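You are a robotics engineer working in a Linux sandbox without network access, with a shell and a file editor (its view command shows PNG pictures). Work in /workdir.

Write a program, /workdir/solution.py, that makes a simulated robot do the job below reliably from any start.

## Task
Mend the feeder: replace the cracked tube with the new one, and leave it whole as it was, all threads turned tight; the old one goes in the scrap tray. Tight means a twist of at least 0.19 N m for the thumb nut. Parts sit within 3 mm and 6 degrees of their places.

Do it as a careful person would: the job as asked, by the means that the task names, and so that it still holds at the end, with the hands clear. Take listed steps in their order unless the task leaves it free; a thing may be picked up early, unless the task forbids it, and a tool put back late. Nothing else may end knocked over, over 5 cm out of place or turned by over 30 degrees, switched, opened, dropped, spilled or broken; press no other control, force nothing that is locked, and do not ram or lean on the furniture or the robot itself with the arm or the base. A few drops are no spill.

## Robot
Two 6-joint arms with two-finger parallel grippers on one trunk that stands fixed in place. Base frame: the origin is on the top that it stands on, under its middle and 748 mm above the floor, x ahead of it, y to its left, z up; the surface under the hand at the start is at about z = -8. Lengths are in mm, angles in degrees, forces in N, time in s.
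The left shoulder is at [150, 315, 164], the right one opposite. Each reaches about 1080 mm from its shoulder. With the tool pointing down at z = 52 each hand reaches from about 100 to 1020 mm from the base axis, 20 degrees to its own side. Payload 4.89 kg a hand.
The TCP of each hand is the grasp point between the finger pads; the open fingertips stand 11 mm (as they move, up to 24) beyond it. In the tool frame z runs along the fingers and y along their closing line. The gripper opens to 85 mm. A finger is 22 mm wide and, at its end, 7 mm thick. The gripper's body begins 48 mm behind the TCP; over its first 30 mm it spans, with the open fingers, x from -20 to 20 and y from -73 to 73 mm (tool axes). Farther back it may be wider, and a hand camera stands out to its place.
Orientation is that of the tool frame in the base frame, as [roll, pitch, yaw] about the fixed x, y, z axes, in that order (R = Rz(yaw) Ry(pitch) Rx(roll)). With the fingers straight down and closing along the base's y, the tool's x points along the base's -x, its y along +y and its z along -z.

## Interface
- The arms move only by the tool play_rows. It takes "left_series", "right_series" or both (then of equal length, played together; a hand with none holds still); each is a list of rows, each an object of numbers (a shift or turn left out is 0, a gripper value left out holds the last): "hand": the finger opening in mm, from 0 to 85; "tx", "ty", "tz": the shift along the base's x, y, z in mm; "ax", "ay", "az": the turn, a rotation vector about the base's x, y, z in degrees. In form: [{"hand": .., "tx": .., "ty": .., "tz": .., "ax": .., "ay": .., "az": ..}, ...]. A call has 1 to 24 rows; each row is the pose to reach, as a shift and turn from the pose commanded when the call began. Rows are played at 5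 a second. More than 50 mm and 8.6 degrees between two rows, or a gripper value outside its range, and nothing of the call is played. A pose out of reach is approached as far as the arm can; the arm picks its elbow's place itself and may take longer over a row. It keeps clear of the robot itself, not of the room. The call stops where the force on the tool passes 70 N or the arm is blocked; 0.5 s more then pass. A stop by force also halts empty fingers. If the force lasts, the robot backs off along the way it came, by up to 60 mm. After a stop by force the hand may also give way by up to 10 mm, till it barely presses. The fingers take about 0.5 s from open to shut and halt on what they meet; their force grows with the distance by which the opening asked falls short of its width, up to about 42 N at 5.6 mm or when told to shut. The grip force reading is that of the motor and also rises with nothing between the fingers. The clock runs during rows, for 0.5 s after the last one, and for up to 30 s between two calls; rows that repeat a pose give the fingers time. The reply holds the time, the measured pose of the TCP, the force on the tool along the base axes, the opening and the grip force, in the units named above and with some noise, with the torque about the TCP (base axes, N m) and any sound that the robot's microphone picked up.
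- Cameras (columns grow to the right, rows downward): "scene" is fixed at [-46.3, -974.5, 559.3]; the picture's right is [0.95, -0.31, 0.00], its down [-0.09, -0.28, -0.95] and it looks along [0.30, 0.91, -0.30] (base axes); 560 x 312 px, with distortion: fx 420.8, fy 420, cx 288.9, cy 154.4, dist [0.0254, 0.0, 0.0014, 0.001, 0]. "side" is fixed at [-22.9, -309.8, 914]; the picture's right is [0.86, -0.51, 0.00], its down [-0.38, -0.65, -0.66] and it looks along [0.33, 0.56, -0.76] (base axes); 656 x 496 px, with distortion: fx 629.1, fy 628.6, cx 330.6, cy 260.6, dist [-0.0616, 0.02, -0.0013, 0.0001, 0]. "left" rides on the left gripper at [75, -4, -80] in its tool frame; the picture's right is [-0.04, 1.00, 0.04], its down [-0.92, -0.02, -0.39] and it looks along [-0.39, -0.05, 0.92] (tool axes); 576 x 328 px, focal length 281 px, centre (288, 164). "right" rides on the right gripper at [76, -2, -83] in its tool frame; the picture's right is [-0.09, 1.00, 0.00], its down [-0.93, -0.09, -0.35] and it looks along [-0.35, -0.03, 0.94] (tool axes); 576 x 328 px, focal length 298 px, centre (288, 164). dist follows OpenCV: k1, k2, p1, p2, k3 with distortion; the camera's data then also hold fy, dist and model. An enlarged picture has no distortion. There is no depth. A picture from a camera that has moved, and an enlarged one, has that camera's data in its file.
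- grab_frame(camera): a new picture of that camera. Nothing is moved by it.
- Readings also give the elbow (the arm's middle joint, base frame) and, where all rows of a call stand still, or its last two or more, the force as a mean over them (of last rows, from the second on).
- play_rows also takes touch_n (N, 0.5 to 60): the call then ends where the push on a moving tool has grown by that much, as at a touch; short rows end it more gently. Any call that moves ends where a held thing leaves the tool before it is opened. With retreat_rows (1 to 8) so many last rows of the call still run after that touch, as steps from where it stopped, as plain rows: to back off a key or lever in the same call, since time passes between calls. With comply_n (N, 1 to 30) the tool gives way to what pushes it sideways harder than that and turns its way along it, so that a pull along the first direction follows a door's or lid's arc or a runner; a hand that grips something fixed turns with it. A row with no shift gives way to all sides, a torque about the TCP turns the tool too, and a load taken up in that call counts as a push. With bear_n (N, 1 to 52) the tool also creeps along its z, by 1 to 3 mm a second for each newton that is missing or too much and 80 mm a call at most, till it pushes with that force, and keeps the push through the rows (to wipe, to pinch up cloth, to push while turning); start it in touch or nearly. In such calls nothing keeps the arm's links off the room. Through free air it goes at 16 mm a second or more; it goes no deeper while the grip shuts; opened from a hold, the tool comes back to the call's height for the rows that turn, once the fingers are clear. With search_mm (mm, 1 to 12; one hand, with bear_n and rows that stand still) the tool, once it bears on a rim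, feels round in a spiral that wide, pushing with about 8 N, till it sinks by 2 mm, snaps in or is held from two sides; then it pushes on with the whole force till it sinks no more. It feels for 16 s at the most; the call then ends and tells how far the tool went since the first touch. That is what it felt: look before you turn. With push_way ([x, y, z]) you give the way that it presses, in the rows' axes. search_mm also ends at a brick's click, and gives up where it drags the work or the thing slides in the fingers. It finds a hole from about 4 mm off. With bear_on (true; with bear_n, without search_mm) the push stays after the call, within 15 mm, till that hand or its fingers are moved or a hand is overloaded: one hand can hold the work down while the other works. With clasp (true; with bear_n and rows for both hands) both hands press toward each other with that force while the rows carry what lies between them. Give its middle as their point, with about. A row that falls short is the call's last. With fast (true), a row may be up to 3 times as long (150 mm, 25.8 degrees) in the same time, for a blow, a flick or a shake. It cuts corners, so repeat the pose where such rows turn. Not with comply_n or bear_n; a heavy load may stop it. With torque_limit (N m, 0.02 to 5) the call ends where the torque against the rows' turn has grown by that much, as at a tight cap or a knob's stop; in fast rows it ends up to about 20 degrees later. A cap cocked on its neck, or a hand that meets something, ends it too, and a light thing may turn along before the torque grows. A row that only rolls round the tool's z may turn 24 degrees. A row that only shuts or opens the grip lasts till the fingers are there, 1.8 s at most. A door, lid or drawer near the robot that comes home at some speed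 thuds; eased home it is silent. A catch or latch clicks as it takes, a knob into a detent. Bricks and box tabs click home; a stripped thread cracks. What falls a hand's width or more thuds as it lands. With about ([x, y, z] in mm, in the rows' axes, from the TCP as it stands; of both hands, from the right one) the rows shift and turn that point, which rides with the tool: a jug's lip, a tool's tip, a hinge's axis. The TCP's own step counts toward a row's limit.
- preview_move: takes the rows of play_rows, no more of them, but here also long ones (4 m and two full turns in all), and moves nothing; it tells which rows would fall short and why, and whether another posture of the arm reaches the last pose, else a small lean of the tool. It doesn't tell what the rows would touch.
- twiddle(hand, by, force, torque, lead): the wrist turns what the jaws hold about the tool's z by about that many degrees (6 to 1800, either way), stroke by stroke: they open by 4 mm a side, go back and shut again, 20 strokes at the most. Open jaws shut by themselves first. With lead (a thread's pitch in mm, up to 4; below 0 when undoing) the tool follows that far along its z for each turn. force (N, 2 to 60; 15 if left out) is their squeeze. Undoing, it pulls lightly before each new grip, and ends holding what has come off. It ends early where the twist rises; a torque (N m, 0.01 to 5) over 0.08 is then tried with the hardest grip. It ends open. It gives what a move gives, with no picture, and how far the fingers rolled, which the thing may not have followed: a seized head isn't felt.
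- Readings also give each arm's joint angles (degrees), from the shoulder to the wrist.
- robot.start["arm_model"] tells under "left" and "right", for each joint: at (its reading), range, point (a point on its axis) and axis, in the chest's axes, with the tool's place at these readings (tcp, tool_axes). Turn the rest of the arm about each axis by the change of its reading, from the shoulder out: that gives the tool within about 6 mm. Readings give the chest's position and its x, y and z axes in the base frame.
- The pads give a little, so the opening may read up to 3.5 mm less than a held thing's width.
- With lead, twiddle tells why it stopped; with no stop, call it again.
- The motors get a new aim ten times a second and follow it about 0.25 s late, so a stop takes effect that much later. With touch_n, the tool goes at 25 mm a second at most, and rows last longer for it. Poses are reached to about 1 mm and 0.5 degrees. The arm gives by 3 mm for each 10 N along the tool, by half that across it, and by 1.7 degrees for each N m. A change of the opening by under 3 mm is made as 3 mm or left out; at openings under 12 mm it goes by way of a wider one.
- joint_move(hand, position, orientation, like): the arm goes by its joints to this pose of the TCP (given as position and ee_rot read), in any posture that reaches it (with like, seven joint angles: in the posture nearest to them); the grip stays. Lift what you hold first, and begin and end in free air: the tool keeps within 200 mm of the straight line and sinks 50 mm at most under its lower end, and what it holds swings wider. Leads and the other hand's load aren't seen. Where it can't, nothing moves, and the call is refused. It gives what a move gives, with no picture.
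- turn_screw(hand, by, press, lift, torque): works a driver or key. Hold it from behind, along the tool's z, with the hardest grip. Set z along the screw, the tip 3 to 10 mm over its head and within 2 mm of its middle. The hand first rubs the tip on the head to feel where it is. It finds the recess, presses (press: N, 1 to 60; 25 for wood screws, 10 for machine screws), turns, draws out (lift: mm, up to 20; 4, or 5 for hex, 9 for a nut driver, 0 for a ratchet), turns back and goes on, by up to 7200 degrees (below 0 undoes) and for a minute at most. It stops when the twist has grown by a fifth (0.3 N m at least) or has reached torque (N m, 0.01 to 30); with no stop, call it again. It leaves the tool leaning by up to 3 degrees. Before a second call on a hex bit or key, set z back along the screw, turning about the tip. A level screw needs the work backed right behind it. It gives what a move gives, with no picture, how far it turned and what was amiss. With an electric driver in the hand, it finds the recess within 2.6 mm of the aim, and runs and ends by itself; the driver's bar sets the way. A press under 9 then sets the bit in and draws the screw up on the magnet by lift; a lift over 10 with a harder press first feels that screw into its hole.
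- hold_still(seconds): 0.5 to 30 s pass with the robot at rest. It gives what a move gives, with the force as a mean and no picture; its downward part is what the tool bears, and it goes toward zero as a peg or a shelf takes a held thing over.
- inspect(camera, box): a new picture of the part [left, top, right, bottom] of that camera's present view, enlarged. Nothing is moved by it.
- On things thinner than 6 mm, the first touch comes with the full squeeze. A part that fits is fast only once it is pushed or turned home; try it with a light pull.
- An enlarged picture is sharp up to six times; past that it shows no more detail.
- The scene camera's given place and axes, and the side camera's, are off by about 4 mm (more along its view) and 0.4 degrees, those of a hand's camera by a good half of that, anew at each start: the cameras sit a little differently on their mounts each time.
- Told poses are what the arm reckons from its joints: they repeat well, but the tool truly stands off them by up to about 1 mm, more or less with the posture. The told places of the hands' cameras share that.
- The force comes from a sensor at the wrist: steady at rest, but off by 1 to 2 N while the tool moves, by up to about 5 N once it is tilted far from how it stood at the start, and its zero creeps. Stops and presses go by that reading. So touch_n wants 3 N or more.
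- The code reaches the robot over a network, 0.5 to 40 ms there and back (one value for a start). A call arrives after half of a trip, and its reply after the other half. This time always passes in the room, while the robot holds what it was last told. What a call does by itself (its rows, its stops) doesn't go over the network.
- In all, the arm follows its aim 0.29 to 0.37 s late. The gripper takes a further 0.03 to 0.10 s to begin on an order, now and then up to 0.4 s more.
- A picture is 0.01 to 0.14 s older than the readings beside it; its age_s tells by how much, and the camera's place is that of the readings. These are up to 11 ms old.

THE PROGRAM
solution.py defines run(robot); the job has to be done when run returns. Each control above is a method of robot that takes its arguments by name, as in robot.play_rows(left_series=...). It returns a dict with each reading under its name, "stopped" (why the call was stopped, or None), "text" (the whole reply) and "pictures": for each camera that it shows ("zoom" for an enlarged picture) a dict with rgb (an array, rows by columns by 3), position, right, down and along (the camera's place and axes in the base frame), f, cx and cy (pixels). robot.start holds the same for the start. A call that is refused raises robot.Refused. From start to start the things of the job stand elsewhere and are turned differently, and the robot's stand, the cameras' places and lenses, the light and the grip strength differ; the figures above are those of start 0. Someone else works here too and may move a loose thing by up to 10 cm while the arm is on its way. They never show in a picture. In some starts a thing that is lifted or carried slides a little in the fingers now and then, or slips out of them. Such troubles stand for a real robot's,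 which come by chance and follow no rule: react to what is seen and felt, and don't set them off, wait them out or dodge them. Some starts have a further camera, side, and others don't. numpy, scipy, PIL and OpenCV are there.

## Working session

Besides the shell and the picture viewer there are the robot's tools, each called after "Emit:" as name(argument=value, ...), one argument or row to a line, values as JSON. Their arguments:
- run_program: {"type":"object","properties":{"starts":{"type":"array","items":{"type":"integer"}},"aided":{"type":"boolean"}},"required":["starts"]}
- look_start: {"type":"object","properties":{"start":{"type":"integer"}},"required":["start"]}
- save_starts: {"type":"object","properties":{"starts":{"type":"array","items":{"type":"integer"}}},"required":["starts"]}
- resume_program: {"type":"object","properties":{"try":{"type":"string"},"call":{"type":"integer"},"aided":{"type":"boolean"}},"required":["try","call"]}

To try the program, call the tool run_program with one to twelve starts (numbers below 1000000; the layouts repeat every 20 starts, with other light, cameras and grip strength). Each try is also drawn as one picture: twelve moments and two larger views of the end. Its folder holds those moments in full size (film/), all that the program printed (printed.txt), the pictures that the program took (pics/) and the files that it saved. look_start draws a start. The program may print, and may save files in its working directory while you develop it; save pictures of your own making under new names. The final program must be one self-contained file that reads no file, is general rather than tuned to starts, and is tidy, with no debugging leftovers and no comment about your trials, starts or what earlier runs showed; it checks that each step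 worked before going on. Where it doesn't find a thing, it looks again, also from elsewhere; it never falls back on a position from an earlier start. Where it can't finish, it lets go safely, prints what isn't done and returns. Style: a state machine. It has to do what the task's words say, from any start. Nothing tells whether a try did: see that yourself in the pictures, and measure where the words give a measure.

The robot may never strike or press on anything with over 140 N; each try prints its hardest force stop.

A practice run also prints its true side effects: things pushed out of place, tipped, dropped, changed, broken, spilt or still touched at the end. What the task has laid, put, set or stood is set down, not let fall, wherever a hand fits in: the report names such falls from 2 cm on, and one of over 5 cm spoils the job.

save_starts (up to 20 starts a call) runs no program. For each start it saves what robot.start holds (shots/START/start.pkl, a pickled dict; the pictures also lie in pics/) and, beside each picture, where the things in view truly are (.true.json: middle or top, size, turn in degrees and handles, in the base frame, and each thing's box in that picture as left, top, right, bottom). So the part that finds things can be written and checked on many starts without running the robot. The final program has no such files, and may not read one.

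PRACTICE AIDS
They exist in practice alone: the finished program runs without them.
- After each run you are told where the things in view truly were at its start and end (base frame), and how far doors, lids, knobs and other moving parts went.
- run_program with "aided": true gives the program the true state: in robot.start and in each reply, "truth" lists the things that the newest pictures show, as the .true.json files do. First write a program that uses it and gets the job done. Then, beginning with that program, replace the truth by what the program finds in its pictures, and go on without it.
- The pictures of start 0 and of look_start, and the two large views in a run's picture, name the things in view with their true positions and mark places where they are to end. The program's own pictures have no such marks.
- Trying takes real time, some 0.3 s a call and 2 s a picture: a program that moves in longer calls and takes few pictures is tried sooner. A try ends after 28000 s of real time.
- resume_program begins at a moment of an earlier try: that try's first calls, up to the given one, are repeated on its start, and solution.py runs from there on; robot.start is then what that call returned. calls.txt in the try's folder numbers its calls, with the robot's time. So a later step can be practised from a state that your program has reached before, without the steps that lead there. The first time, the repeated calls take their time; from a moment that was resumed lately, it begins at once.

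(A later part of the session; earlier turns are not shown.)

View /workdir/dev/t.png

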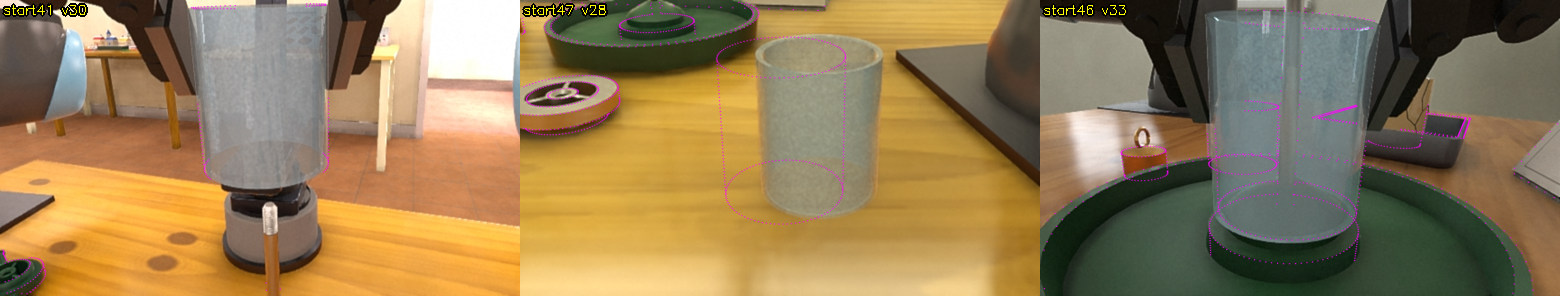

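```bash
cd /workdir/dev && wc -l src/*.py hooks.py && cat src/a_head.py src/b_shapes.py
```

```text
   83 src/a_head.py
  221 src/b_shapes.py
  259 src/c_vision.py
  209 src/e_arm.py
  174 src/f_plan.py
  135 src/g_scout.py
  487 src/h_job.py
   60 hooks.py
 1628 total
"""Mend the bird feeder: take it apart, swap the cracked tube and build it up again.

Things are found by fitting their outlines to the edges in the hand cameras' pictures.
A tool pose is (x, y, z, yaw, tilt): the fingers close along a level line, yaw is the heading
of the hand and tilt is how far the fingers lean from straight down toward that heading.
Lengths are in mm, angles in degrees, forces in N and torques in N m.
"""
from dataclasses import dataclass, replace
from functools import cached_property, lru_cache
from itertools import product

import cv2
import numpy as np
from scipy.sparse.csgraph import dijkstra
from scipy.spatial.transform import Rotation

AXES = np.eye(3)
LEVEL, UP = AXES[:2], AXES[2]


class Trouble(Exception):
    """A step did not work out."""


# ------------------------------------------------------------------ geometry

def unit(v):
    return v / np.maximum(np.linalg.norm(v, axis=-1, keepdims=True), 1e-9)


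def wrap(angle, period=360.0):
    return (angle + period / 2) % period - period / 2


def heading(yaw):
    a = np.radians(yaw)
    return np.stack([np.cos(a), np.sin(a), np.zeros_like(a)], -1)


def bearing(v):
    return np.degrees(np.arctan2(v[..., 1], v[..., 0]))


def turn(vector):
    """The matrix of a rotation vector."""
    return cv2.Rodrigues(np.radians(np.asarray(vector, float)))[0]


def level_distance(a, b):
    return np.linalg.norm(np.asarray(a)[..., :2] - np.asarray(b)[..., :2], axis=-1)


def grid(*ranges):
    return np.stack(np.meshgrid(*ranges, indexing="ij"), -1).reshape(-1, len(ranges)).astype(float)


def span(half, step):
    n = int(half // step)
    return np.arange(-n, n + 1) * step


def tool_axes(pose):
    """The tool's x, y and z axes as columns, for one pose or an array of them."""
    ahead = heading(pose[..., 3])
    tilt = np.radians(pose[..., 4])[..., None]
    x = -ahead * np.cos(tilt) - UP * np.sin(tilt)
    z = ahead * np.sin(tilt) - UP * np.cos(tilt)
    return np.stack([x, heading(pose[..., 3] + 90), z], -1)


def raised(pose, height):
    return pose + [0, 0, height, 0, 0]


def at_height(pose, z):
    return raised(pose, z - pose[2])


def fingertip(gap):
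    """How far the fingertips stand beyond the TCP at this opening."""
    return np.sqrt(57.15 ** 2 - (gap / 2 - 5.5) ** 2) - 32.9


# -------------------------------------------------------------------- shapes

@dataclass(frozen=True)
class Shape:
    """A thing at scale 1, measured along its axis from its foot."""
    radius: float       # the room that it takes
    height: float
    walls: tuple = ()   # cone frusta (lower radius, lower z, upper radius, upper z)
    panes: tuple = ()   # the same, but clear
    rims: tuple = ()    # circular edges (radius, z)
    bars: tuple = ()    # level rods along its x (from, to, radius, z)
    lines: tuple = ()   # straight edges (from, to)
    hoops: tuple = ()   # further bulk to keep off (inner radius, outer radius, lower z, upper z)
    tint: str = ""
    period: int = 0     # the turn after which it looks the same; 0 if it is round
    leans: tuple = (0,)  # the leans of its axis at which it can come to rest
    seat: float = 0.0   # height of its foot over the table in the whole feeder
    width: float = 0.0  # diameter where it is gripped
    grip: float = 0.0   # height of the fingers' lowest point in that grip
    tilt: float = 0.0   # lean of the tool that keeps the palm off the rod


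def tube_shape(height, seat, grip, clear):
    side = ((23, 0, 23, height),)
    return Shape(23.6, height, walls=() if clear else side, panes=side if clear else (),
                 rims=((23, 0), (23, height)), leans=(0, 90),
                 seat=seat, width=46.6, grip=grip, tilt=45)


def loop(*corners):
    return tuple(zip(corners, corners[1:] + corners[:1]))


def square(half, z):
    return loop((half, half, z), (-half, half, z), (-half, -half, z), (half, -half, z))


def knob(x, radius, z):
    return loop(*((x, radius * y, z + radius * up) for y, up, _ in heading(np.arange(0, 360, 36.0))))


SHAPES = {
    "dish": Shape(72.5, 170.5, walls=((71, 0, 71, 5), (25.5, 5, 25.5, 16), (2.9, 21, 2.9, 169.3)),
                  rims=((72, 20.7), (68.1, 20.7), (25.5, 16)), hoops=((68, 72.5, 0, 21),), tint="green"),
    "cracked tube": tube_shape(55.8, seat=16.3, grip=25, clear=False),
    "new tube": tube_shape(55.8, seat=16.3, grip=25, clear=True),
    "collar": Shape(60, 20.4, walls=((19.9, 0, 19.9, 5.5), (25.8, 5.5, 25.8, 14.9), (19.9, 14.9, 19.9, 20.4)),
                    rims=((19.7, 0.3), (25.8, 5.5), (25.8, 14.9), (16.4, 20.4)),
                    bars=((27, 58, 2.7, 10.1), (-58, -27, 2.7, 10.1)),
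                    lines=knob(59.3, 4, 10.1) + knob(-59.3, 4, 10.1),
                    tint="green", period=180, leans=(0, 90), seat=66.6, width=51.6, grip=3, tilt=45),
    "short tube": tube_shape(39.2, seat=81.5, grip=12, clear=True),
    "ring": Shape(26, 13, walls=((19.9, 0, 19.9, 5.6), (25.9, 5.6, 25.9, 13)),
                  rims=((25.9, 5.6), (25.9, 13), (16.4, 13), (7, 13), (19.7, 0), (16.4, 0), (7, 0)),
                  leans=(0, 90, 180), seat=115.2, width=51.6, grip=3.5),
    "roof": Shape(52, 38.9, walls=((52, 0, 52, 2.1), (52, 2.1, 11.9, 21.5), (11.9, 21.5, 11.9, 38.4)),
                  rims=((52, 0.2), (52, 2.1), (11.9, 21.5), (11.8, 38.3), (3.3, 38.8)),
                  tint="green", seat=120.8, width=23.8, grip=24),
    "nut": Shape(12, 28, walls=((12, 0, 12, 14),), rims=((11.95, 0), (11.95, 14)),
                 hoops=((0, 8, 14, 28),), leans=(0, 90), seat=159.7, width=24, grip=3),
    "tray": Shape(80, 27, lines=square(61, 27) + square(57, 27),
                  hoops=((0, 66, 0, 4), (50, 66, 0, 32)), tint="dark", period=90),
    "leaflet": Shape(210, 262, tint="pale",
                     lines=loop((0, 207, 2), (0, -207, 2), (147, -207, 262), (147, 207, 262))),
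}
FOUND_ORDER = ("dish", "cracked tube", "collar", "short tube", "ring", "roof", "nut")
MENDED_ORDER = ("dish", "new tube", "collar", "short tube", "ring", "roof", "nut")


@lru_cache(maxsize=None)
def piled(names):
    """The shape of these parts of the feeder, each at its seat."""
    parts = [SHAPES[name] for name in names]
    heights = {"walls": (0, 1, 0, 1), "panes": (0, 1, 0, 1), "rims": (0, 1),
               "bars": (0, 0, 0, 1), "hoops": (0, 0, 1, 1)}
    fields = {field: tuple(tuple(np.add(item, np.multiply(where, part.seat)))
                           for part in parts for item in getattr(part, field))
              for field, where in heights.items()}
    return Shape(SHAPES["dish"].radius, max((part.seat + part.height for part in parts), default=0),
                 tint="green", **fields)


@dataclass(frozen=True, eq=False)
class Body:
    """A thing with its foot's place, its axes (as columns) and its scale."""
    name: str
    at: np.ndarray
    axes: np.ndarray
    scale: float
    parts: tuple = ()   # what the feeder consists of at present

    @property
    def shape(self):
        return piled(self.parts) if self.name == "feeder" else SHAPES[self.name]

    @property
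    def yaw(self):
        return bearing(self.axes[:, 0])

    @property
    def middle(self):
        return self.point(self.shape.height / 2)

    @property
    def lean(self):
        return np.degrees(np.arccos(np.clip(self.axes[2, 2], -1, 1)))

    def point(self, z):
        return self.at + self.axes[:, 2] * z * self.scale

    def place(self, local):
        return self.at + self.scale * local @ self.axes.T

    def local(self, points):
        return (points - self.at) @ self.axes / self.scale

    def seat_of(self, name):
        """A part as it stands at its seat in this feeder."""
        return Body(name, self.point(SHAPES[name].seat), self.axes, self.scale)

    def moved(self, shift=(0, 0, 0), rotation=(0, 0, 0)):
        """The body shifted, and turned about its middle."""
        spin = turn(rotation)
        return replace(self, at=self.middle + spin @ (self.at - self.middle) + shift,
                       axes=spin @ self.axes)

    def seen_from(self, origin, axes):
        """The body in the frame that has this origin and these axes."""
        return replace(self, at=(self.at - origin) @ axes, axes=axes.T @ self.axes)

    def riding_on(self, origin, axes):
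        return replace(self, at=origin + axes @ self.at, axes=axes @ self.axes)

    def hull(self, margin=0.0):
        """Points round it, with a margin."""
        ring = (self.shape.radius + margin) * heading(np.arange(0, 360, 30.0))
        return self.place(np.r_[ring - margin / 2 * UP, ring + (self.shape.height + margin / 2) * UP])

    def balls(self):
        """Small balls (x, y, z, radius) over its outermost edges."""
        local = [(r - 3) * heading(np.arange(0, 360, 30.0)) + np.clip(z, 3, self.shape.height - 3) * UP
                 for wall in self.shape.walls + self.shape.panes for r, z in (wall[:2], wall[2:])]
        local += [np.linspace((x0, 0, z), (x1, 0, z), 4) for x0, x1, _, z in self.shape.bars]
        points = self.place(np.concatenate(local))
        return np.c_[points, np.full(len(points), 4.0)]

    def distance(self, points):
        x, y, z = np.moveaxis(self.local(points), -1, 0)
        if self.name == "leaflet":
            beyond = np.array([0.49 * z - 0.87 * x, np.abs(y) - 210, z - self.shape.height])
            return self.scale * np.linalg.norm(np.maximum(beyond, 0), axis=0) - 8
        r = np.maximum(np.abs(x), np.abs(y)) if self.name == "tray" else np.hypot(x, y)
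        hoops = [(0, max(r0, r1), z0, z1) for r0, z0, r1, z1 in self.shape.walls + self.shape.panes]
        hoops += self.shape.hoops
        gaps = [np.hypot(r - np.clip(r, r0, r1), z - np.clip(z, z0, z1)) for r0, r1, z0, z1 in hoops]
        gaps += [np.hypot(x - np.clip(x, x0, x1), np.hypot(y, z - z0)) - r0 - 1.5
                 for x0, x1, r0, z0 in self.shape.bars]
        return self.scale * np.min(gaps, 0)

    def outline(self, eye, step):
        """Points and tangents, in its own frame, of the edges that it shows to an eye."""
        eye = self.local(eye)
        pieces = [line(np.array(a), np.array(b), step) for a, b in self.shape.lines]
        for r, z in self.shape.rims:
            angles = np.linspace(0, 360, int(np.clip(2 * np.pi * r / step, 10, 96)), endpoint=False)
            pieces.append((r * heading(angles) + z * UP, heading(angles + 90)))
        for r0, z0, r1, z1 in self.shape.walls + self.shape.panes:
            cosine = (r0 + (r1 - r0) * (eye[2] - z0) / (z1 - z0)) / max(np.hypot(*eye[:2]), 1e-6)
            if abs(cosine) < 1 and z1 - z0 > 6:
                for side in (-1, 1):
                    out = heading(bearing(eye) + side * np.degrees(np.arccos(cosine)))
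                    pieces.append(line(r0 * out + z0 * UP, r1 * out + z1 * UP, step))
        for x0, x1, r, z in self.shape.bars:
            out = r * unit(np.cross([1, 0, 0], eye - z * UP))
            pieces += [line(side * out + [x0, 0, z], side * out + [x1, 0, z], step) for side in (-1, 1)]
        return [np.concatenate(column) for column in zip(*pieces)]

    def hides(self, points, eye):
        hidden = np.zeros(len(points), bool)
        start = self.local(points)
        ray = self.local(eye) - start
        for r0, z0, r1, z1 in self.shape.walls:
            hidden |= crosses_frustum(start, ray, r0 - 0.4, z0 + 0.2, r1 - 0.4, z1 - 0.2)
        for x0, x1, r, z in self.shape.bars:
            hidden |= crosses_frustum((start - z * UP)[:, ::-1], ray[:, ::-1], r - 0.4, x0, r - 0.4, x1)
        return hidden


def standing(name, place, yaw, scale, parts=()):
    return Body(name, np.array(place, float), turn([0, 0, yaw]), scale, parts)


def resting(name, table, scale, leans):
    """The ways in which a part can rest on the table, with its middle over the origin."""
    shape, ways = SHAPES[name], []
    for lean in leans:
        for yaw in np.arange(0, 360, 20) if lean % 180 else span(shape.period / 2, 10):
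            part = standing(name, (0, 0, 0), 0, scale).moved(rotation=(lean, 0, 0)).moved(rotation=yaw * UP)
            lowest = min(part.point(z)[2] - r * scale * np.sin(np.radians(lean)) for r, z in shape.rims)
            ways.append(part.moved((table - lowest) * UP))
    return ways


def line(a, b, step):
    n = int(np.clip(np.linalg.norm(b - a) / step, 2, 40))
    return a + np.outer((np.arange(n) + 0.5) / n, b - a), np.tile(unit(b - a), (n, 1))


def crosses_frustum(start, ray, r0, z0, r1, z1):
    """Which of the segments start .. start + ray pass through a frustum on the z axis."""
    rise = np.where(np.abs(ray[:, 2]) < 1e-6, 1e-6, ray[:, 2])
    first, last = np.clip(np.sort([(z0 - start[:, 2]) / rise, (z1 - start[:, 2]) / rise], 0), 0, 1)
    slope = (r1 - r0) / (z1 - z0)
    radius, growth = r0 + slope * (start[:, 2] - z0), slope * rise
    a = (ray[:, :2] ** 2).sum(1) - growth ** 2
    b = (ray[:, :2] * start[:, :2]).sum(1) - radius * growth
    c = (start[:, :2] ** 2).sum(1) - radius ** 2
    t = np.array([first, last, np.clip(-b / np.maximum(a, 1e-9), first, last)])
    return (last > first) & ((a * t * t + 2 * b * t + c).min(0) < 0)
```

```bash
cd /workdir/dev && cat src/h_job.py | head -420
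```

```text
# ------------------------------------------------------------- state machine

THREAD_PITCH = 1.0
SNUG, LOOSE, TIGHT_ENOUGH, TIGHT = 0.08, 0.15, 0.24, 0.33
HOLD_DOWN = (22, 32, 42)  # pushes that keep the loose feeder from turning along with the nut
PECKS = [radius * heading(angle) for radius, count in ((0, 1), (1.6, 6), (3.2, 10))
         for angle in np.arange(0, 360, 360 / count)]
CALIBRATION_VIEWS = ((-90, 0, 290), (-45, 40, 150), (45, 40, 150), (90, 0, 290))  # yaw, tilt, height
MOST_TROUBLES = 10


class Job:
    """Each state is a method that does one step, checks it and returns the next state."""

    def __init__(self, robot):
        self.robot = robot
        self.arms = [Arm(robot, side) for side in ("right", "left")]
        self.room = Room(self.arms)
        self.things = self.room.things
        self.scout = Scout(self.room)
        self.arm = None          # the arm at work; the other one is parked
        self.name = None         # the part that is being handled
        self.errand = None       # the state that delivers it
        self.plan = None
        self.held = None         # the part in the tool frame, while it is in the fingers
        self.lost = []           # things that have to be found again
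        self.tight = False
        self.reviewed = False    # whether nothing was handled since the last look over the table

    def run(self):
        state, troubles = self.start, 0
        while state:
            try:
                state = state()
            except (Trouble, self.robot.Refused) as trouble:
                print(f"{state.__name__}: {trouble}")
                troubles += 1
                state = self.recover if troubles < MOST_TROUBLES else self.give_up

    # States that look and decide.

    def start(self):
        """Raise both hands to where their cameras see the whole table."""
        for arm in self.arms:
            arm.move(at_height(arm.pose, max(arm.pose[2], 430)) - [25, 0, 0, 0, 0])
        self.scout.man_lookouts()
        self.things.clear()
        self.scout.discover()
        self.arm = min(self.arms, key=lambda arm: level_distance(arm.base, self.feeder.at))
        return self.choose

    def review(self):
        """Check from above that all things are where they should be, and find those that are not."""
        self.withdraw()
        self.scout.man_lookouts()
        self.lost += self.scout.missing()
        for thing in sorted(self.lost, key=lambda thing: thing.name != "feeder"):
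            if not self.found_on_rod(thing.name):
                self.scout.find_again(thing)
            self.lost.remove(thing)
        self.reviewed = True
        return self.choose

    def choose(self):
        """Decide which part goes where next, and plan how."""
        self.attach()
        self.name, self.errand = self.next_errand()
        if not self.errand:
            return None if self.reviewed else self.review
        if self.name in self.feeder.parts:
            self.detach()
        grips, goals = grip_poses(self.part, self.room.table), self.goals()
        for margin, arm in product(MARGINS, sorted(self.arms, key=lambda arm: arm is not self.arm)):
            self.plan = self.room.transfer(arm, self.part, grips, goals, margin)
            if self.plan:
                self.employ(arm)
                return self.calibrate if not arm.calibrated else self.aim if self.errand == self.mount else self.pick
        raise Trouble(f"neither arm has room to move the {self.name}")

    def calibrate(self):
        """Look at the feeder from several sides to learn how the hand's camera really sits."""
        self.attach()
        arm, feeder = self.arm, self.feeder
        views = [self.scout.view(arm, feeder.hull(15))]
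        for yaw, tilt, height in CALIBRATION_VIEWS:
            yaws = bearing(feeder.at - arm.base) + yaw + np.array(sorted(span(90, 10), key=abs))
            poses = arm.unwound(backed_off(poses_holding(np.zeros(3), feeder.point(60), yaws, tilt),
                                           (height - 60) * feeder.scale))
            for pose in poses[self.room.clearance(arm, poses, 85) > 15][:1]:
                self.scout.travel(arm, pose, 85)
                views.append(self.scout.view(arm, feeder.hull(10)))
        _, feeder = best_match(views, [feeder], grid(span(8, 2), span(8, 2), span(12, 2)), 2)
        feeder, (mount,) = register(views, [0] * len(views), feeder, (10, 8, 6, 4, 2.5, 1.5))
        if min(support([view], feeder) for view in views) < 0.5:
            raise Trouble("the pictures of the feeder do not agree")
        if "collar" in feeder.parts:
            rest = replace(feeder, parts=tuple(name for name in feeder.parts if name != "collar"))
            feeder = max((feeder.moved(rotation=spin * UP) for spin in span(90, 1.5)),
                         key=lambda turned: support(views, turned.seat_of("collar"), [rest]))
        arm.mount, arm.calibrated = mount, True
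        self.things.update({name: thing.moved((feeder.at[2] - self.room.table) * UP)
                            for name, thing in self.things.items()})
        self.things.update({name: replace(thing, scale=feeder.scale)
                            for name, thing in self.things.items() if thing.shape.width})
        self.things["feeder"], self.room.table = feeder, feeder.at[2]
        return self.choose

    def aim(self):
        """With the hand still empty, see the rod from where the next part will come."""
        plan = self.plan
        pose = standing_poses(self.part, plan.grip[None], plan.place, plan.yaw - plan.grip[3])[0]
        self.scout.travel(self.arm, backed_off(pose), opening(self.part))
        return self.pick if self.inspect_feeder() else self.choose

    # States that move a part.

    def pick(self):
        """Look at the part from close by, then grip it."""
        arm, planned = self.arm, self.plan.grip
        turning = self.name == "nut" and self.on_rod(self.part)
        if turning:
            way = 1 if self.errand == self.screw else -1
            planned[3] += way * arm.roll_left(planned, way)
        self.scout.travel(arm, backed_off(planned), opening(self.part))
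        view = self.scout.view(arm, self.part.hull(22))
        sureness, part = sight(view, self.part, self.room.others(self.name))
        if sureness < SURE:
            raise Trouble(f"the {self.name} is not where it was")
        self.things[self.name] = part
        if self.on_rod(part):
            self.things["feeder"] = replace(self.feeder, at=np.r_[part.at[:2], self.room.table],
                                            axes=part.axes if part.shape.bars else self.feeder.axes)
        grips = arm.unwound(grip_poses(part, self.room.table))
        grip = grips[np.abs(grips - planned)[:, 3:].sum(1).argmin()]
        grip[3] = planned[3] if turning else grip[3]
        if np.abs(grip - planned).max() > 10:
            return self.choose
        if arm.feel(grip):
            raise Trouble(f"the hand met something on its way to the {self.name}")
        self.take_hold(part)
        return self.screw if self.errand == self.screw else self.unscrew if turning else self.lift

    def lift(self):
        """Raise the part off the rod or the table."""
        arm = self.arm
        start = arm.pose
        if arm.feel(raised(start, 8), 4, 10):
            arm.move(start)
            self.release()
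            raise Trouble(f"the {self.name} is stuck")
        top = self.rod_top + 16 if self.on_rod(self.part) else self.part.at[2] + 25
        arm.move(raised(arm.pose, max(top - self.part.at[2], 0)), 12)
        return self.errand

    def put_aside(self):
        self.carry_over(self.plan.place + STAND_OFF * UP)
        self.set_down(self.plan.place)
        return self.choose

    def scrap(self):
        self.carry_over(self.plan.place + STAND_OFF * UP)
        self.confirm("tray")
        self.set_down(self.plan.place)
        return self.choose

    def mount(self):
        """Lower the part over the rod; where it catches, try again a little to the side."""
        arm, seat = self.arm, self.feeder.seat_of(self.name).at
        if self.name == "nut":
            self.plan.yaw += arm.roll_left(np.r_[seat + 40 * UP, self.plan.yaw, 0], 1)
        self.carry_over(np.r_[seat[:2], self.rod_top + 18])
        self.confirm("feeder")
        entry = seat[2] + 6 if "tube" in self.name else self.rod_top
        home = self.rod_top - 1.2 if self.name == "nut" else seat[2] + 2.5
        self.gauge()
        arm.feel(self.pose_for(np.r_[seat[:2], entry + 8]))
        for peck in PECKS:
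            arm.move(self.pose_for(np.r_[seat[:2], self.part.at[2]] + peck))
            touched = arm.feel(self.pose_for(seat + peck - 5 * UP), 3)
            self.gauge()
            if touched and self.part.at[2] < home:
                return self.screw if self.name == "nut" else self.leave_mounted
            arm.move(raised(arm.pose, 6))
        raise Trouble(f"the {self.name} does not go down to its seat")

    def leave_mounted(self):
        self.release()
        self.things[self.name] = self.feeder.seat_of(self.name)
        self.attach()
        self.tight &= self.inspect_feeder()
        return self.choose

    # States that turn the nut.

    def unscrew(self):
        arm = self.arm
        for force in HOLD_DOWN:
            arm.bear(force)
            self.turn_nut(42, 6)
            if abs(arm.twist) < LOOSE:
                break
            self.turn_nut(-42, 6)
        else:
            raise Trouble("the nut does not come loose")
        arm.bear(0)
        for _ in range(16):
            self.turn_nut(arm.roll_left(arm.pose, 1), 23.5)
            if not self.threaded():
                return self.lift
            self.regrip(-1)
        raise Trouble("the nut does not come off")

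    def screw(self):
        """Run the nut down, fast while it is far from the roof, until it is snug."""
        arm, misses = self.arm, 0
        seat = self.feeder.seat_of("nut").at
        for _ in range(40):
            room = arm.roll_left(arm.pose, -1)
            if room < 10:
                if self.threaded():
                    self.regrip(1)
                    continue
                misses += 1
                if misses > 2:
                    raise Trouble("the nut does not take the thread")
                self.turn_nut(arm.roll_left(arm.pose, 1), 23.5)
            elif self.part.at[2] > seat[2] + 3:
                arm.bear(4)
                if self.turn_nut(-room, 23.5, torque_limit=LOOSE):
                    return self.tighten
            else:
                arm.bear(HOLD_DOWN[0])
                if self.turn_nut(-min(room, 165), 7, torque_limit=SNUG):
                    return self.tighten
        raise Trouble("the nut does not run down")

    def tighten(self):
        """Turn the snug nut on by small steps, reading the twist after each."""
        arm = self.arm
        for force in HOLD_DOWN[1:]:
            if arm.roll_left(arm.pose, -1) < 45:
                self.regrip(1)
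            arm.bear(force)
            twists = [0.0] * 4
            while twists[-1] < TIGHT and (len(twists) < 8 or twists[-1] > twists[-5] + 0.015):
                self.turn_nut(-3 if twists[-1] < 0.17 else -1.5, 4)
                twists.append(arm.twist)
            if max(twists) < SNUG:
                return self.screw
            if twists[-1] >= TIGHT_ENOUGH:
                self.tight = True
                return self.leave_mounted
        raise Trouble("the nut does not get tight")

    # States after a trouble.

    def recover(self):
        """Free the hand, then look the table over."""
        if not self.arm:
            return self.start
        self.free_hand()
        return self.review

    def give_up(self):
        try:
            if self.arm:
                self.free_hand()
                self.withdraw()
        except (Trouble, self.robot.Refused) as trouble:
            print(f"give_up: {trouble}")
        parts = self.feeder.parts if "feeder" in self.things else FOUND_ORDER
        undone = [f"the {name} is not mounted" for name in MENDED_ORDER if name not in parts]
        undone += ["the cracked tube is not in the tray"] * (not self.scrapped)
        undone += ["the nut has not been tightened"] * (not self.tight)
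        print("Not done:", "; ".join(undone or ["the last check"]))

    # What the states share.

    @property
    def feeder(self):
        return self.things["feeder"]

    @property
    def part(self):
        return self.held.riding_on(self.arm.tcp, self.arm.axes) if self.held else self.things[self.name]

    @property
    def rod_top(self):
        return self.feeder.point(SHAPES["dish"].height)[2]

    @property
    def scrapped(self):
        tray, tube = self.things.get("tray"), self.things.get("cracked tube")
        return bool(tray and tube and np.abs(tray.local(tube.middle)[:2]).max() < 42)

    def withdraw(self):
        if not self.arm.stands_at(self.arm.lookout):
            self.scout.travel(self.arm, self.arm.lookout, 85)

    def employ(self, arm):
        """Make this the arm at work, and park the other."""
        if arm is not self.arm:
            self.withdraw()
        for other in self.arms:
            if other is not arm and not other.stands_at(other.park):
                other.move(other.park)
        if arm.stands_at(arm.park):
            arm.move(arm.lookout)
        self.arm, self.reviewed = arm, False

    def on_rod(self, part):
        return part.lean < 20 and level_distance(part.middle, self.feeder.at) < 20

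    def next_errand(self):
        parts = self.feeder.parts
        for part in self.room.others("feeder", "leaflet", "tray", "cracked tube"):
            if part.lean > 1 or part.at[2] > self.room.table + 2:
                return part.name, self.put_aside
        if "cracked tube" in parts[:-1]:
            return parts[-1], self.put_aside
        if not self.scrapped:
            return "cracked tube", self.scrap
        if parts != MENDED_ORDER:
            return MENDED_ORDER[len(parts)], self.mount
        return "nut", None if self.tight else self.screw

    def goals(self):
        """Where the part may go, as (cost, place, spin), the best first."""
        part = self.part
        if self.errand == self.put_aside:
            spots = self.room.free_spots(part)
            return sorted(((cost, spot, spin) for (cost, spot), spin in product(spots, (0, 45, -45, 90, -90, 180))),
                          key=lambda goal: goal[0] + 0.4 * abs(goal[2]))
        if self.errand == self.scrap:
            return [(0, self.things["tray"].at + 4 * UP, spin) for spin in range(0, 360, 30)]
        return [(40 * bool(spin), self.feeder.seat_of(self.name).at, self.feeder.yaw - part.yaw + spin)
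                for spin in range(0, 360, part.shape.period or 30)]

    def belongs_on_top(self, name):
        parts = self.feeder.parts + (name,)
        return parts in (FOUND_ORDER[:len(parts)], MENDED_ORDER[:len(parts)])

    def attach(self):
        """Count a loose part that stands at its seat to the feeder."""
        for part in self.room.others():
            if self.belongs_on_top(part.name) and self.seated(part):
                self.things["feeder"] = replace(self.feeder, parts=self.feeder.parts + (part.name,))
                del self.things[part.name]

    def detach(self):
        """Count the feeder's top part as a loose one."""
        *below, top = self.feeder.parts
        self.things[top] = self.feeder.seat_of(top)
        self.things["feeder"] = replace(self.feeder, parts=tuple(below))

    def seated(self, part):
        """Whether a part is at its seat; the nut may be anywhere on the thread."""
        off = part.middle - self.feeder.seat_of(part.name).middle
        skew = wrap(part.yaw - self.feeder.yaw, part.shape.period) if part.shape.period else 0
        if part.name == "nut":
            return np.hypot(*off[:2]) < 4 and -4 < off[2] < 9
        return np.hypot(*off[:2]) < 4 and abs(off[2]) < 3 and part.lean < 6 and abs(skew) < 4.5

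    def found_on_rod(self, name):
        """See whether a lost part has dropped onto its seat."""
        if "feeder" in self.things and self.belongs_on_top(name):
            around = self.feeder.seat_of(name).hull(20)
            sightings = [sight_on_rod(self.scout.view(arm, around), self.feeder, name) for arm in self.arms]
            if np.mean([sureness for sureness, _ in sightings]) > 0.72:
                self.things[name] = self.feeder.seat_of(name)
        return name in self.things

    def confirm(self, name):
        """Check that the thing below the held part has not been moved."""
        thing = self.things[name]
        if sight(self.scout.view(self.arm, thing.hull(10)), thing, [self.part], 6)[0] < 0.5:
            raise Trouble(f"the {name} is not where it was")

    def inspect_feeder(self):
        """Measure where the rod stands, and tell whether the top part sits properly."""
        feeder = self.feeder
        view = self.scout.view(self.arm, feeder.hull(4))
        sureness, feeder = sight(view, feeder, self.room.others("feeder"))
        if sureness < 0.5:
            raise Trouble("the feeder is not where it was")
        dish = refine([view], feeder.seat_of("dish"), 2 * LEVEL, others=[replace(feeder, parts=feeder.parts[1:])])
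        self.things["feeder"] = replace(feeder, at=dish.at)
        name = feeder.parts[-1]
        if name != "dish":
            self.detach()
            _, self.things[name] = sight_on_rod(view, self.feeder, name)
            self.attach()
        return name in self.feeder.parts

    def take_hold(self, part):
        arm = self.arm
        arm.grip(grip_width(part))
        if not -5 < arm.gap - grip_width(part) < 3:
            raise Trouble(f"the fingers did not close on the {self.name}")
        self.things.pop(self.name)
        self.held = part.seen_from(arm.tcp, arm.axes)
        self.held = self.held.moved(self.held.middle * [0, -1, 0])

    def gauge(self):
        arm, part = self.arm, self.part
        self.held = in_fingers(self.scout.view(arm, part.hull(14)), part).seen_from(arm.tcp, arm.axes)

    def pose_for(self, place, yaw=None):
        """The tool pose that stands the held part upright at a place."""
        spin = 0.0 if yaw is None else yaw - self.arm.pose[3]
        if yaw is None and self.errand == self.mount and self.part.shape.period:
            spin = wrap(self.feeder.yaw - self.part.yaw, 180)
        return standing_poses(self.part, self.arm.pose[None], place, spin)[0]

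    def carry_over(self, place):
        self.scout.travel(self.arm, self.pose_for(place, self.plan.yaw), held=self.held)

    def set_down(self, place):
        self.gauge()
        self.arm.move(self.pose_for(place + STAND_OFF * UP))
```

```bash
cd /workdir/dev && sed -n 420,490p src/h_job.py; cat src/e_arm.py
```

```text
        self.arm.move(self.pose_for(place + STAND_OFF * UP))
        touched = self.arm.feel(self.pose_for(place - 15 * UP))
        if not touched or self.part.at[2] > place[2] + 15:
            raise Trouble(f"the {self.name} did not come down on a bare place")
        name, part = self.name, self.part
        self.release()
        self.things[name] = standing(name, np.r_[part.at[:2], place[2]], part.yaw, part.scale)

    def let_go(self, gap):
        if self.name == "nut" and self.on_rod(self.part):
            self.arm.bear(0)
        self.things[self.name], self.held = self.part, None
        self.arm.set_gap(gap)

    def release(self):
        self.let_go(opening(self.part))
        self.arm.move(backed_off(self.arm.pose), 20)

    def free_hand(self):
        """Put down what the fingers hold, or note that it is gone, and get clear of the things."""
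        arm = self.arm
        if self.held and not arm.least_gap:
            self.lost.append(self.part)
            self.held = None
        elif self.held and self.name == "nut" and self.on_rod(self.part) and self.threaded():
            self.release()
        elif self.held:
            self.errand = self.put_aside
            self.lift()
            plan = self.room.transfer(arm, self.part, arm.pose[None], self.goals(), 0)
            if not plan:
                raise Trouble(f"there is no place to put the {self.name} down")
            self.plan = plan
            self.put_aside()
        elif arm.least_gap:
            arm.set_gap(arm.least_gap + 28)
        if self.room.clearance(arm, arm.pose[None], 85)[0] < 10:
            arm.move(backed_off(arm.pose), 15)

    def turn_nut(self, angle, step, **options):
        """Returns whether a torque limit among the options ended the turn."""
        stopped = self.arm.roll(angle, step, self.part.at, THREAD_PITCH, **options)
        if stopped and not options:
            raise Trouble(f"turning the nut was stopped: {stopped}")
        return bool(stopped)

    def regrip(self, way):
        """Let the nut go, roll the wrist to the end of its range and grip again."""
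        arm = self.arm
        self.let_go(grip_width(self.part) + 12)
        nut = self.things["nut"] = replace(self.part, axes=AXES)
        arm.roll(way * arm.roll_left(arm.pose, way), 23.5, arm.tcp)
        arm.move(np.r_[grip_poses(nut, self.room.table)[0, :3], arm.pose[3], 0])
        self.take_hold(nut)

    def threaded(self):
        """Pull lightly on the nut: while it is on the thread, it does not come along."""
        arm = self.arm
        arm.bear(0)
        height = arm.tcp[2]
        arm.nudge(3.5 * UP)
        fast = arm.tcp[2] < height + 1.5 or arm.load[2] < -3
        arm.nudge(-3.5 * UP)
        return fast


def run(robot):
    Job(robot).run()
# ---------------------------------------------------------------------- arms

UPPER_ARM, FOREARM, WRIST, HAND = 425.0, 392.0, 100.0, 242.0
SHOULDER_OFFSET, FOREARM_OFFSET, WRIST_OFFSET = 138.0, 7.0, 134.0
ROLL_LIMIT, ELBOW_LIMITS = 168.0, (20.0, 160.0)
STIFFNESS = np.array([5.5, 5.5, 2.7])  # of the upright tool, in N for each mm
MAST = np.array([(0, 0, 25, 68), (0, 0, 90, 62), (-70, 0, 105, 42), (40, 0, 100, 38)]
                + [(-0.3 * rise, 0, 120 + rise, 36) for rise in range(0, 900, 45)], float)


def chain(a, b, radius, count):
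    """Balls (x, y, z, radius) along the links from a to b."""
    centres = a[:, None] + (b - a)[:, None] * np.linspace(0, 1, count)[:, None]
    return np.concatenate([centres, np.full(centres.shape[:2] + (1,), float(radius))], -1)


def carried(balls, poses):
    """Balls given in the tool frame, at each of the poses."""
    centres = poses[:, None, :3] + np.einsum("nij,kj->nki", tool_axes(poses), balls[:, :3])
    return np.concatenate([centres, np.broadcast_to(balls[:, 3:], centres.shape[:2] + (1,))], -1)


def ball_gap(a, b):
    """The least gap between two sets of balls, for each pose."""
    between = np.linalg.norm(a[:, :, None, :3] - b[:, None, :, :3], axis=-1)
    return (between - a[:, :, None, 3] - b[:, None, :, 3]).min((1, 2))


def gripper_balls(gap):
    tip, half = fingertip(gap), gap / 2
    finger = [(x, half + 4, tip - back, 6.5) for x in (-6, 6) for back in (5, 16)]
    finger += [(0, half + 9, tip - 32, 14), (0, half + 16, tip - 52, 20), (0, half / 2 + 34, -62, 22)]
    body = [(0, 0, -72, 26), (0, 0, -105, 42), (-45, 0, -105, 28), (52, 0, -112, 16), (82, 0, -96, 26)]
    return np.array(finger + [(x, -y, z, r) for x, y, z, r in finger] + body, float)


class Arm:
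    """One arm: where its links are at a tool pose, its readings, and its plain moves."""

    def __init__(self, robot, side):
        self.robot, self.side = robot, side
        self.base = np.add(robot.start["arm_model"][side]["point"][0], robot.start["chest position"])
        self.inward = -np.sign(self.base[1])
        self.mount = np.zeros(6)
        self.calibrated = False
        self.least_gap = None
        self.tare = np.zeros(3)
        self.read(robot.start)
        self.aim, self.aim_axes = self.tcp, self.axes
        picture = robot.start["pictures"][side]
        self.camera = {key: np.asarray(picture[key]) @ self.axes for key in ("right", "down", "along")}
        self.camera_place = (picture["position"] - self.tcp) @ self.axes
        self.lens = picture
        self.pitch = np.degrees(np.arctan2(-self.camera["along"][0], self.camera["along"][2]))
        self.lookout = np.array([310, -230 * self.inward, 670, 0, 10 - self.pitch])
        self.park = np.array([60, -200 * self.inward, 680, 40 * self.inward, 0])

    def stands_at(self, pose):
        return np.abs(self.pose - pose).max() < 4

    @property
    def load(self):
        """The force on the tool since it took hold."""
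        return self.force - self.tare

    def posture(self, poses):
        """The links as balls (near the base, middle, wrist), the roll, and the joints' slack."""
        axes = tool_axes(poses)
        tool_x, tool_z = axes[..., 0], axes[..., 2]
        wrist = poses[:, :3] - HAND * tool_z
        reach = level_distance(wrist, self.base)
        pan = bearing(wrist - self.base) - self.inward * np.degrees(
            np.arcsin(np.minimum(WRIST_OFFSET / reach, 1)))
        ahead, aside = heading(pan), heading(pan + 90 * self.inward)
        hinge = unit(np.cross(tool_z, aside)) * self.inward
        knuckle = wrist - WRIST * hinge
        end = knuckle - WRIST_OFFSET * aside
        length = np.linalg.norm(end - self.base, axis=1)
        bend = np.arccos(np.clip((length ** 2 - UPPER_ARM ** 2 - FOREARM ** 2) / (2 * UPPER_ARM * FOREARM), -1, 1))
        lean = (np.arctan2(((end - self.base) * ahead).sum(1), end[:, 2] - self.base[2])
                - np.arctan2(FOREARM * np.sin(bend), UPPER_ARM + FOREARM * np.cos(bend)))[:, None]
        base = np.tile(self.base, (len(poses), 1))
        elbow = base + UPPER_ARM * (ahead * np.sin(lean) + UP * np.cos(lean))
        roll = np.degrees(np.arctan2((np.cross(tool_x, hinge) * tool_z).sum(1), -(tool_x * hinge).sum(1)))
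        slack = np.min([ROLL_LIMIT - np.abs(roll), np.degrees(bend) - ELBOW_LIMITS[0],
                        ELBOW_LIMITS[1] - np.degrees(bend), reach - 1.3 * WRIST_OFFSET], 0)
        near = [chain(base - 130 * UP, base, 70, 3), chain(base, base + 160 * aside, 62, 4),
                chain(base + SHOULDER_OFFSET * aside, elbow + SHOULDER_OFFSET * aside, 54, 10)]
        middle = [chain(elbow + 150 * aside, elbow + FOREARM_OFFSET * aside, 60, 3),
                  chain(elbow + FOREARM_OFFSET * aside, end + FOREARM_OFFSET * aside, 44, 9)]
        far = [chain(end - 15 * aside, knuckle, 46, 4), chain(knuckle - 22 * hinge, wrist, 46, 4),
               chain(wrist - 22 * tool_z, wrist + 110 * tool_z, 44, 4)]
        return [np.concatenate(links, 1) for links in (near, middle, far)], pan, roll, slack

    def balls(self, pose):
        links = self.posture(pose[None])[0] + [carried(gripper_balls(85), pose[None])]
        return np.concatenate(links, 1)[0]

    def unwound(self, poses):
        """The same poses, with the yaws that the wrist reaches without passing its stop."""
        _, pan, roll, _ = self.posture(poses)
        poses = poses.copy()
        poses[:, 3] = pan - roll + wrap(poses[:, 3] - pan + roll)
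        return poses

    def roll_left(self, pose, way):
        """How far the upright tool can still turn from a pose, to the left (+1) or right (-1)."""
        return ROLL_LIMIT - 4 + way * self.posture(pose[None])[2][0]

    def read(self, reply):
        own = {key[len(self.side) + 1:]: value for key, value in reply.items() if key.startswith(self.side)}
        self.tcp = np.array(own["position"], float)
        self.axes = Rotation.from_euler("xyz", own["ee_rot"], degrees=True).as_matrix()
        self.gap = own["finger_gap"]
        self.force = np.array(own["contact_force"], float)
        self.twist = own["moment"][2]
        yaw = bearing(self.axes[:, 1]) - 90
        tilt = np.degrees(np.arctan2(self.axes[:, 2] @ heading(yaw), -self.axes[2, 2]))
        self.pose = self.unwound(np.array([[*self.tcp, yaw, tilt]]))[0]

    def play(self, poses, gap=None, **options):
        """Play poses as rows, or with None stand still. Returns why the call stopped, if it did."""
        rows = []
        for pose in poses:
            values = np.zeros(6)
            if pose is not None:
                spin = Rotation.from_matrix(tool_axes(pose) @ self.aim_axes.T).as_rotvec(degrees=True)
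                values = np.r_[pose[:3] - self.aim, spin]
            rows.append(values)
        return self.play_shifts(rows, gap, **options)

    def play_shifts(self, shifts, gap=None, **options):
        shifts = np.array(shifts, float)
        rows = [dict(zip(("tx", "ty", "tz", "ax", "ay", "az"), map(float, shift))) for shift in shifts]
        if gap is not None:
            rows[0]["hand"] = float(np.clip(gap, 0, 85))
        reply = self.robot.play_rows(**{self.side + "_series": rows}, **options)
        self.read(reply)
        self.aim, self.aim_axes = self.aim + shifts[-1][:3], turn(shifts[-1][3:]) @ self.aim_axes
        trust = 1.0 if reply["stopped"] or np.linalg.norm(self.tcp - self.aim) > 2 else 0.15
        lag = Rotation.from_matrix(self.axes @ self.aim_axes.T).as_rotvec(degrees=True)
        self.aim, self.aim_axes = self.aim + trust * (self.tcp - self.aim), turn(trust * lag) @ self.aim_axes
        if self.least_gap is not None and self.gap < self.least_gap:
            self.least_gap = None
            raise Trouble("the part slipped out of the fingers")
        return reply["stopped"]

    def move(self, goal, step=40.0, gap=None, **options):
        """Go straight to a pose. Returns whether a touch that was asked for ended the move."""
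        poses = between(self.pose, goal, step, 7.5)[1:]
        for first in range(0, len(poses), 20):
            stopped = self.play(poses[first:first + 20], gap, **options)
            if stopped and "touch_n" not in options:
                raise Trouble(f"the {self.side} arm was held up: {stopped}")
            if stopped:
                return True
        if np.linalg.norm(self.tcp - goal[:3]) > 10:
            raise Trouble(f"the {self.side} arm fell short of its goal")
        return False

    def feel(self, goal, step=5.0, force=6.0):
        return self.move(goal, step, touch_n=force)

    def set_gap(self, gap):
        self.least_gap = None
        self.play([None, None], gap)

    def grip(self, width):
        self.tare = self.force
        self.set_gap(width - 8)
        self.least_gap = width - 6

    def nudge(self, shift):
        self.play_shifts([[*shift, 0, 0, 0]] * 2)

    def bear(self, force):
        """Press straight down, by this force, on what the tool is in touch with."""
        for _ in range(4):
            excess = self.load - force * UP
            if np.abs(excess).max() > 2 + force / 20:
                self.nudge(excess / STIFFNESS)

    def roll(self, angle, step, pivot, lead=0.0, **options):
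        """Turn about the upright through a pivot, rising by lead for each turn."""
        radius = (self.tcp - pivot) * [1, 1, 0]
        angles = np.linspace(0, angle, int(abs(angle) / step) + 2)[1:]
        return self.play_shifts([np.r_[turn(a * UP) @ radius - radius + lead * a / 360 * UP, a * UP]
                                 for a in angles], **options)

    def picture(self, points=None):
        """A new picture, enlarged round the points if any are given."""
        if points is not None:
            told = {key: self.axes @ axis for key, axis in self.camera.items()}
            told["position"] = self.tcp + self.axes @ self.camera_place
            whole = View({**self.lens, **told}, self.tcp, self.axes, self.gap, self.mount)
            size = np.array(whole.rgb.shape[1::-1])
            pixels = np.clip(whole.project(points), 0, size)
            half = size / 2 * max(*np.ptp(pixels, axis=0) / size, 1 / 6)
            middle = np.clip((pixels.min(0) + pixels.max(0)) / 2, half, size - half)
            box = [int(round(value)) for value in (*(middle - half), *(middle + half))]
            return self.robot.inspect(camera=self.side, box=box)["pictures"]["zoom"]
        return self.robot.grab_frame(camera=self.side)["pictures"][self.side]


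def between(a, b, step, turn_step):
    count = max(np.linalg.norm((b - a)[:3]) / step, np.linalg.norm((b - a)[3:]) / turn_step, 1)
    return np.linspace(a, b, int(np.ceil(count)) + 1)
```

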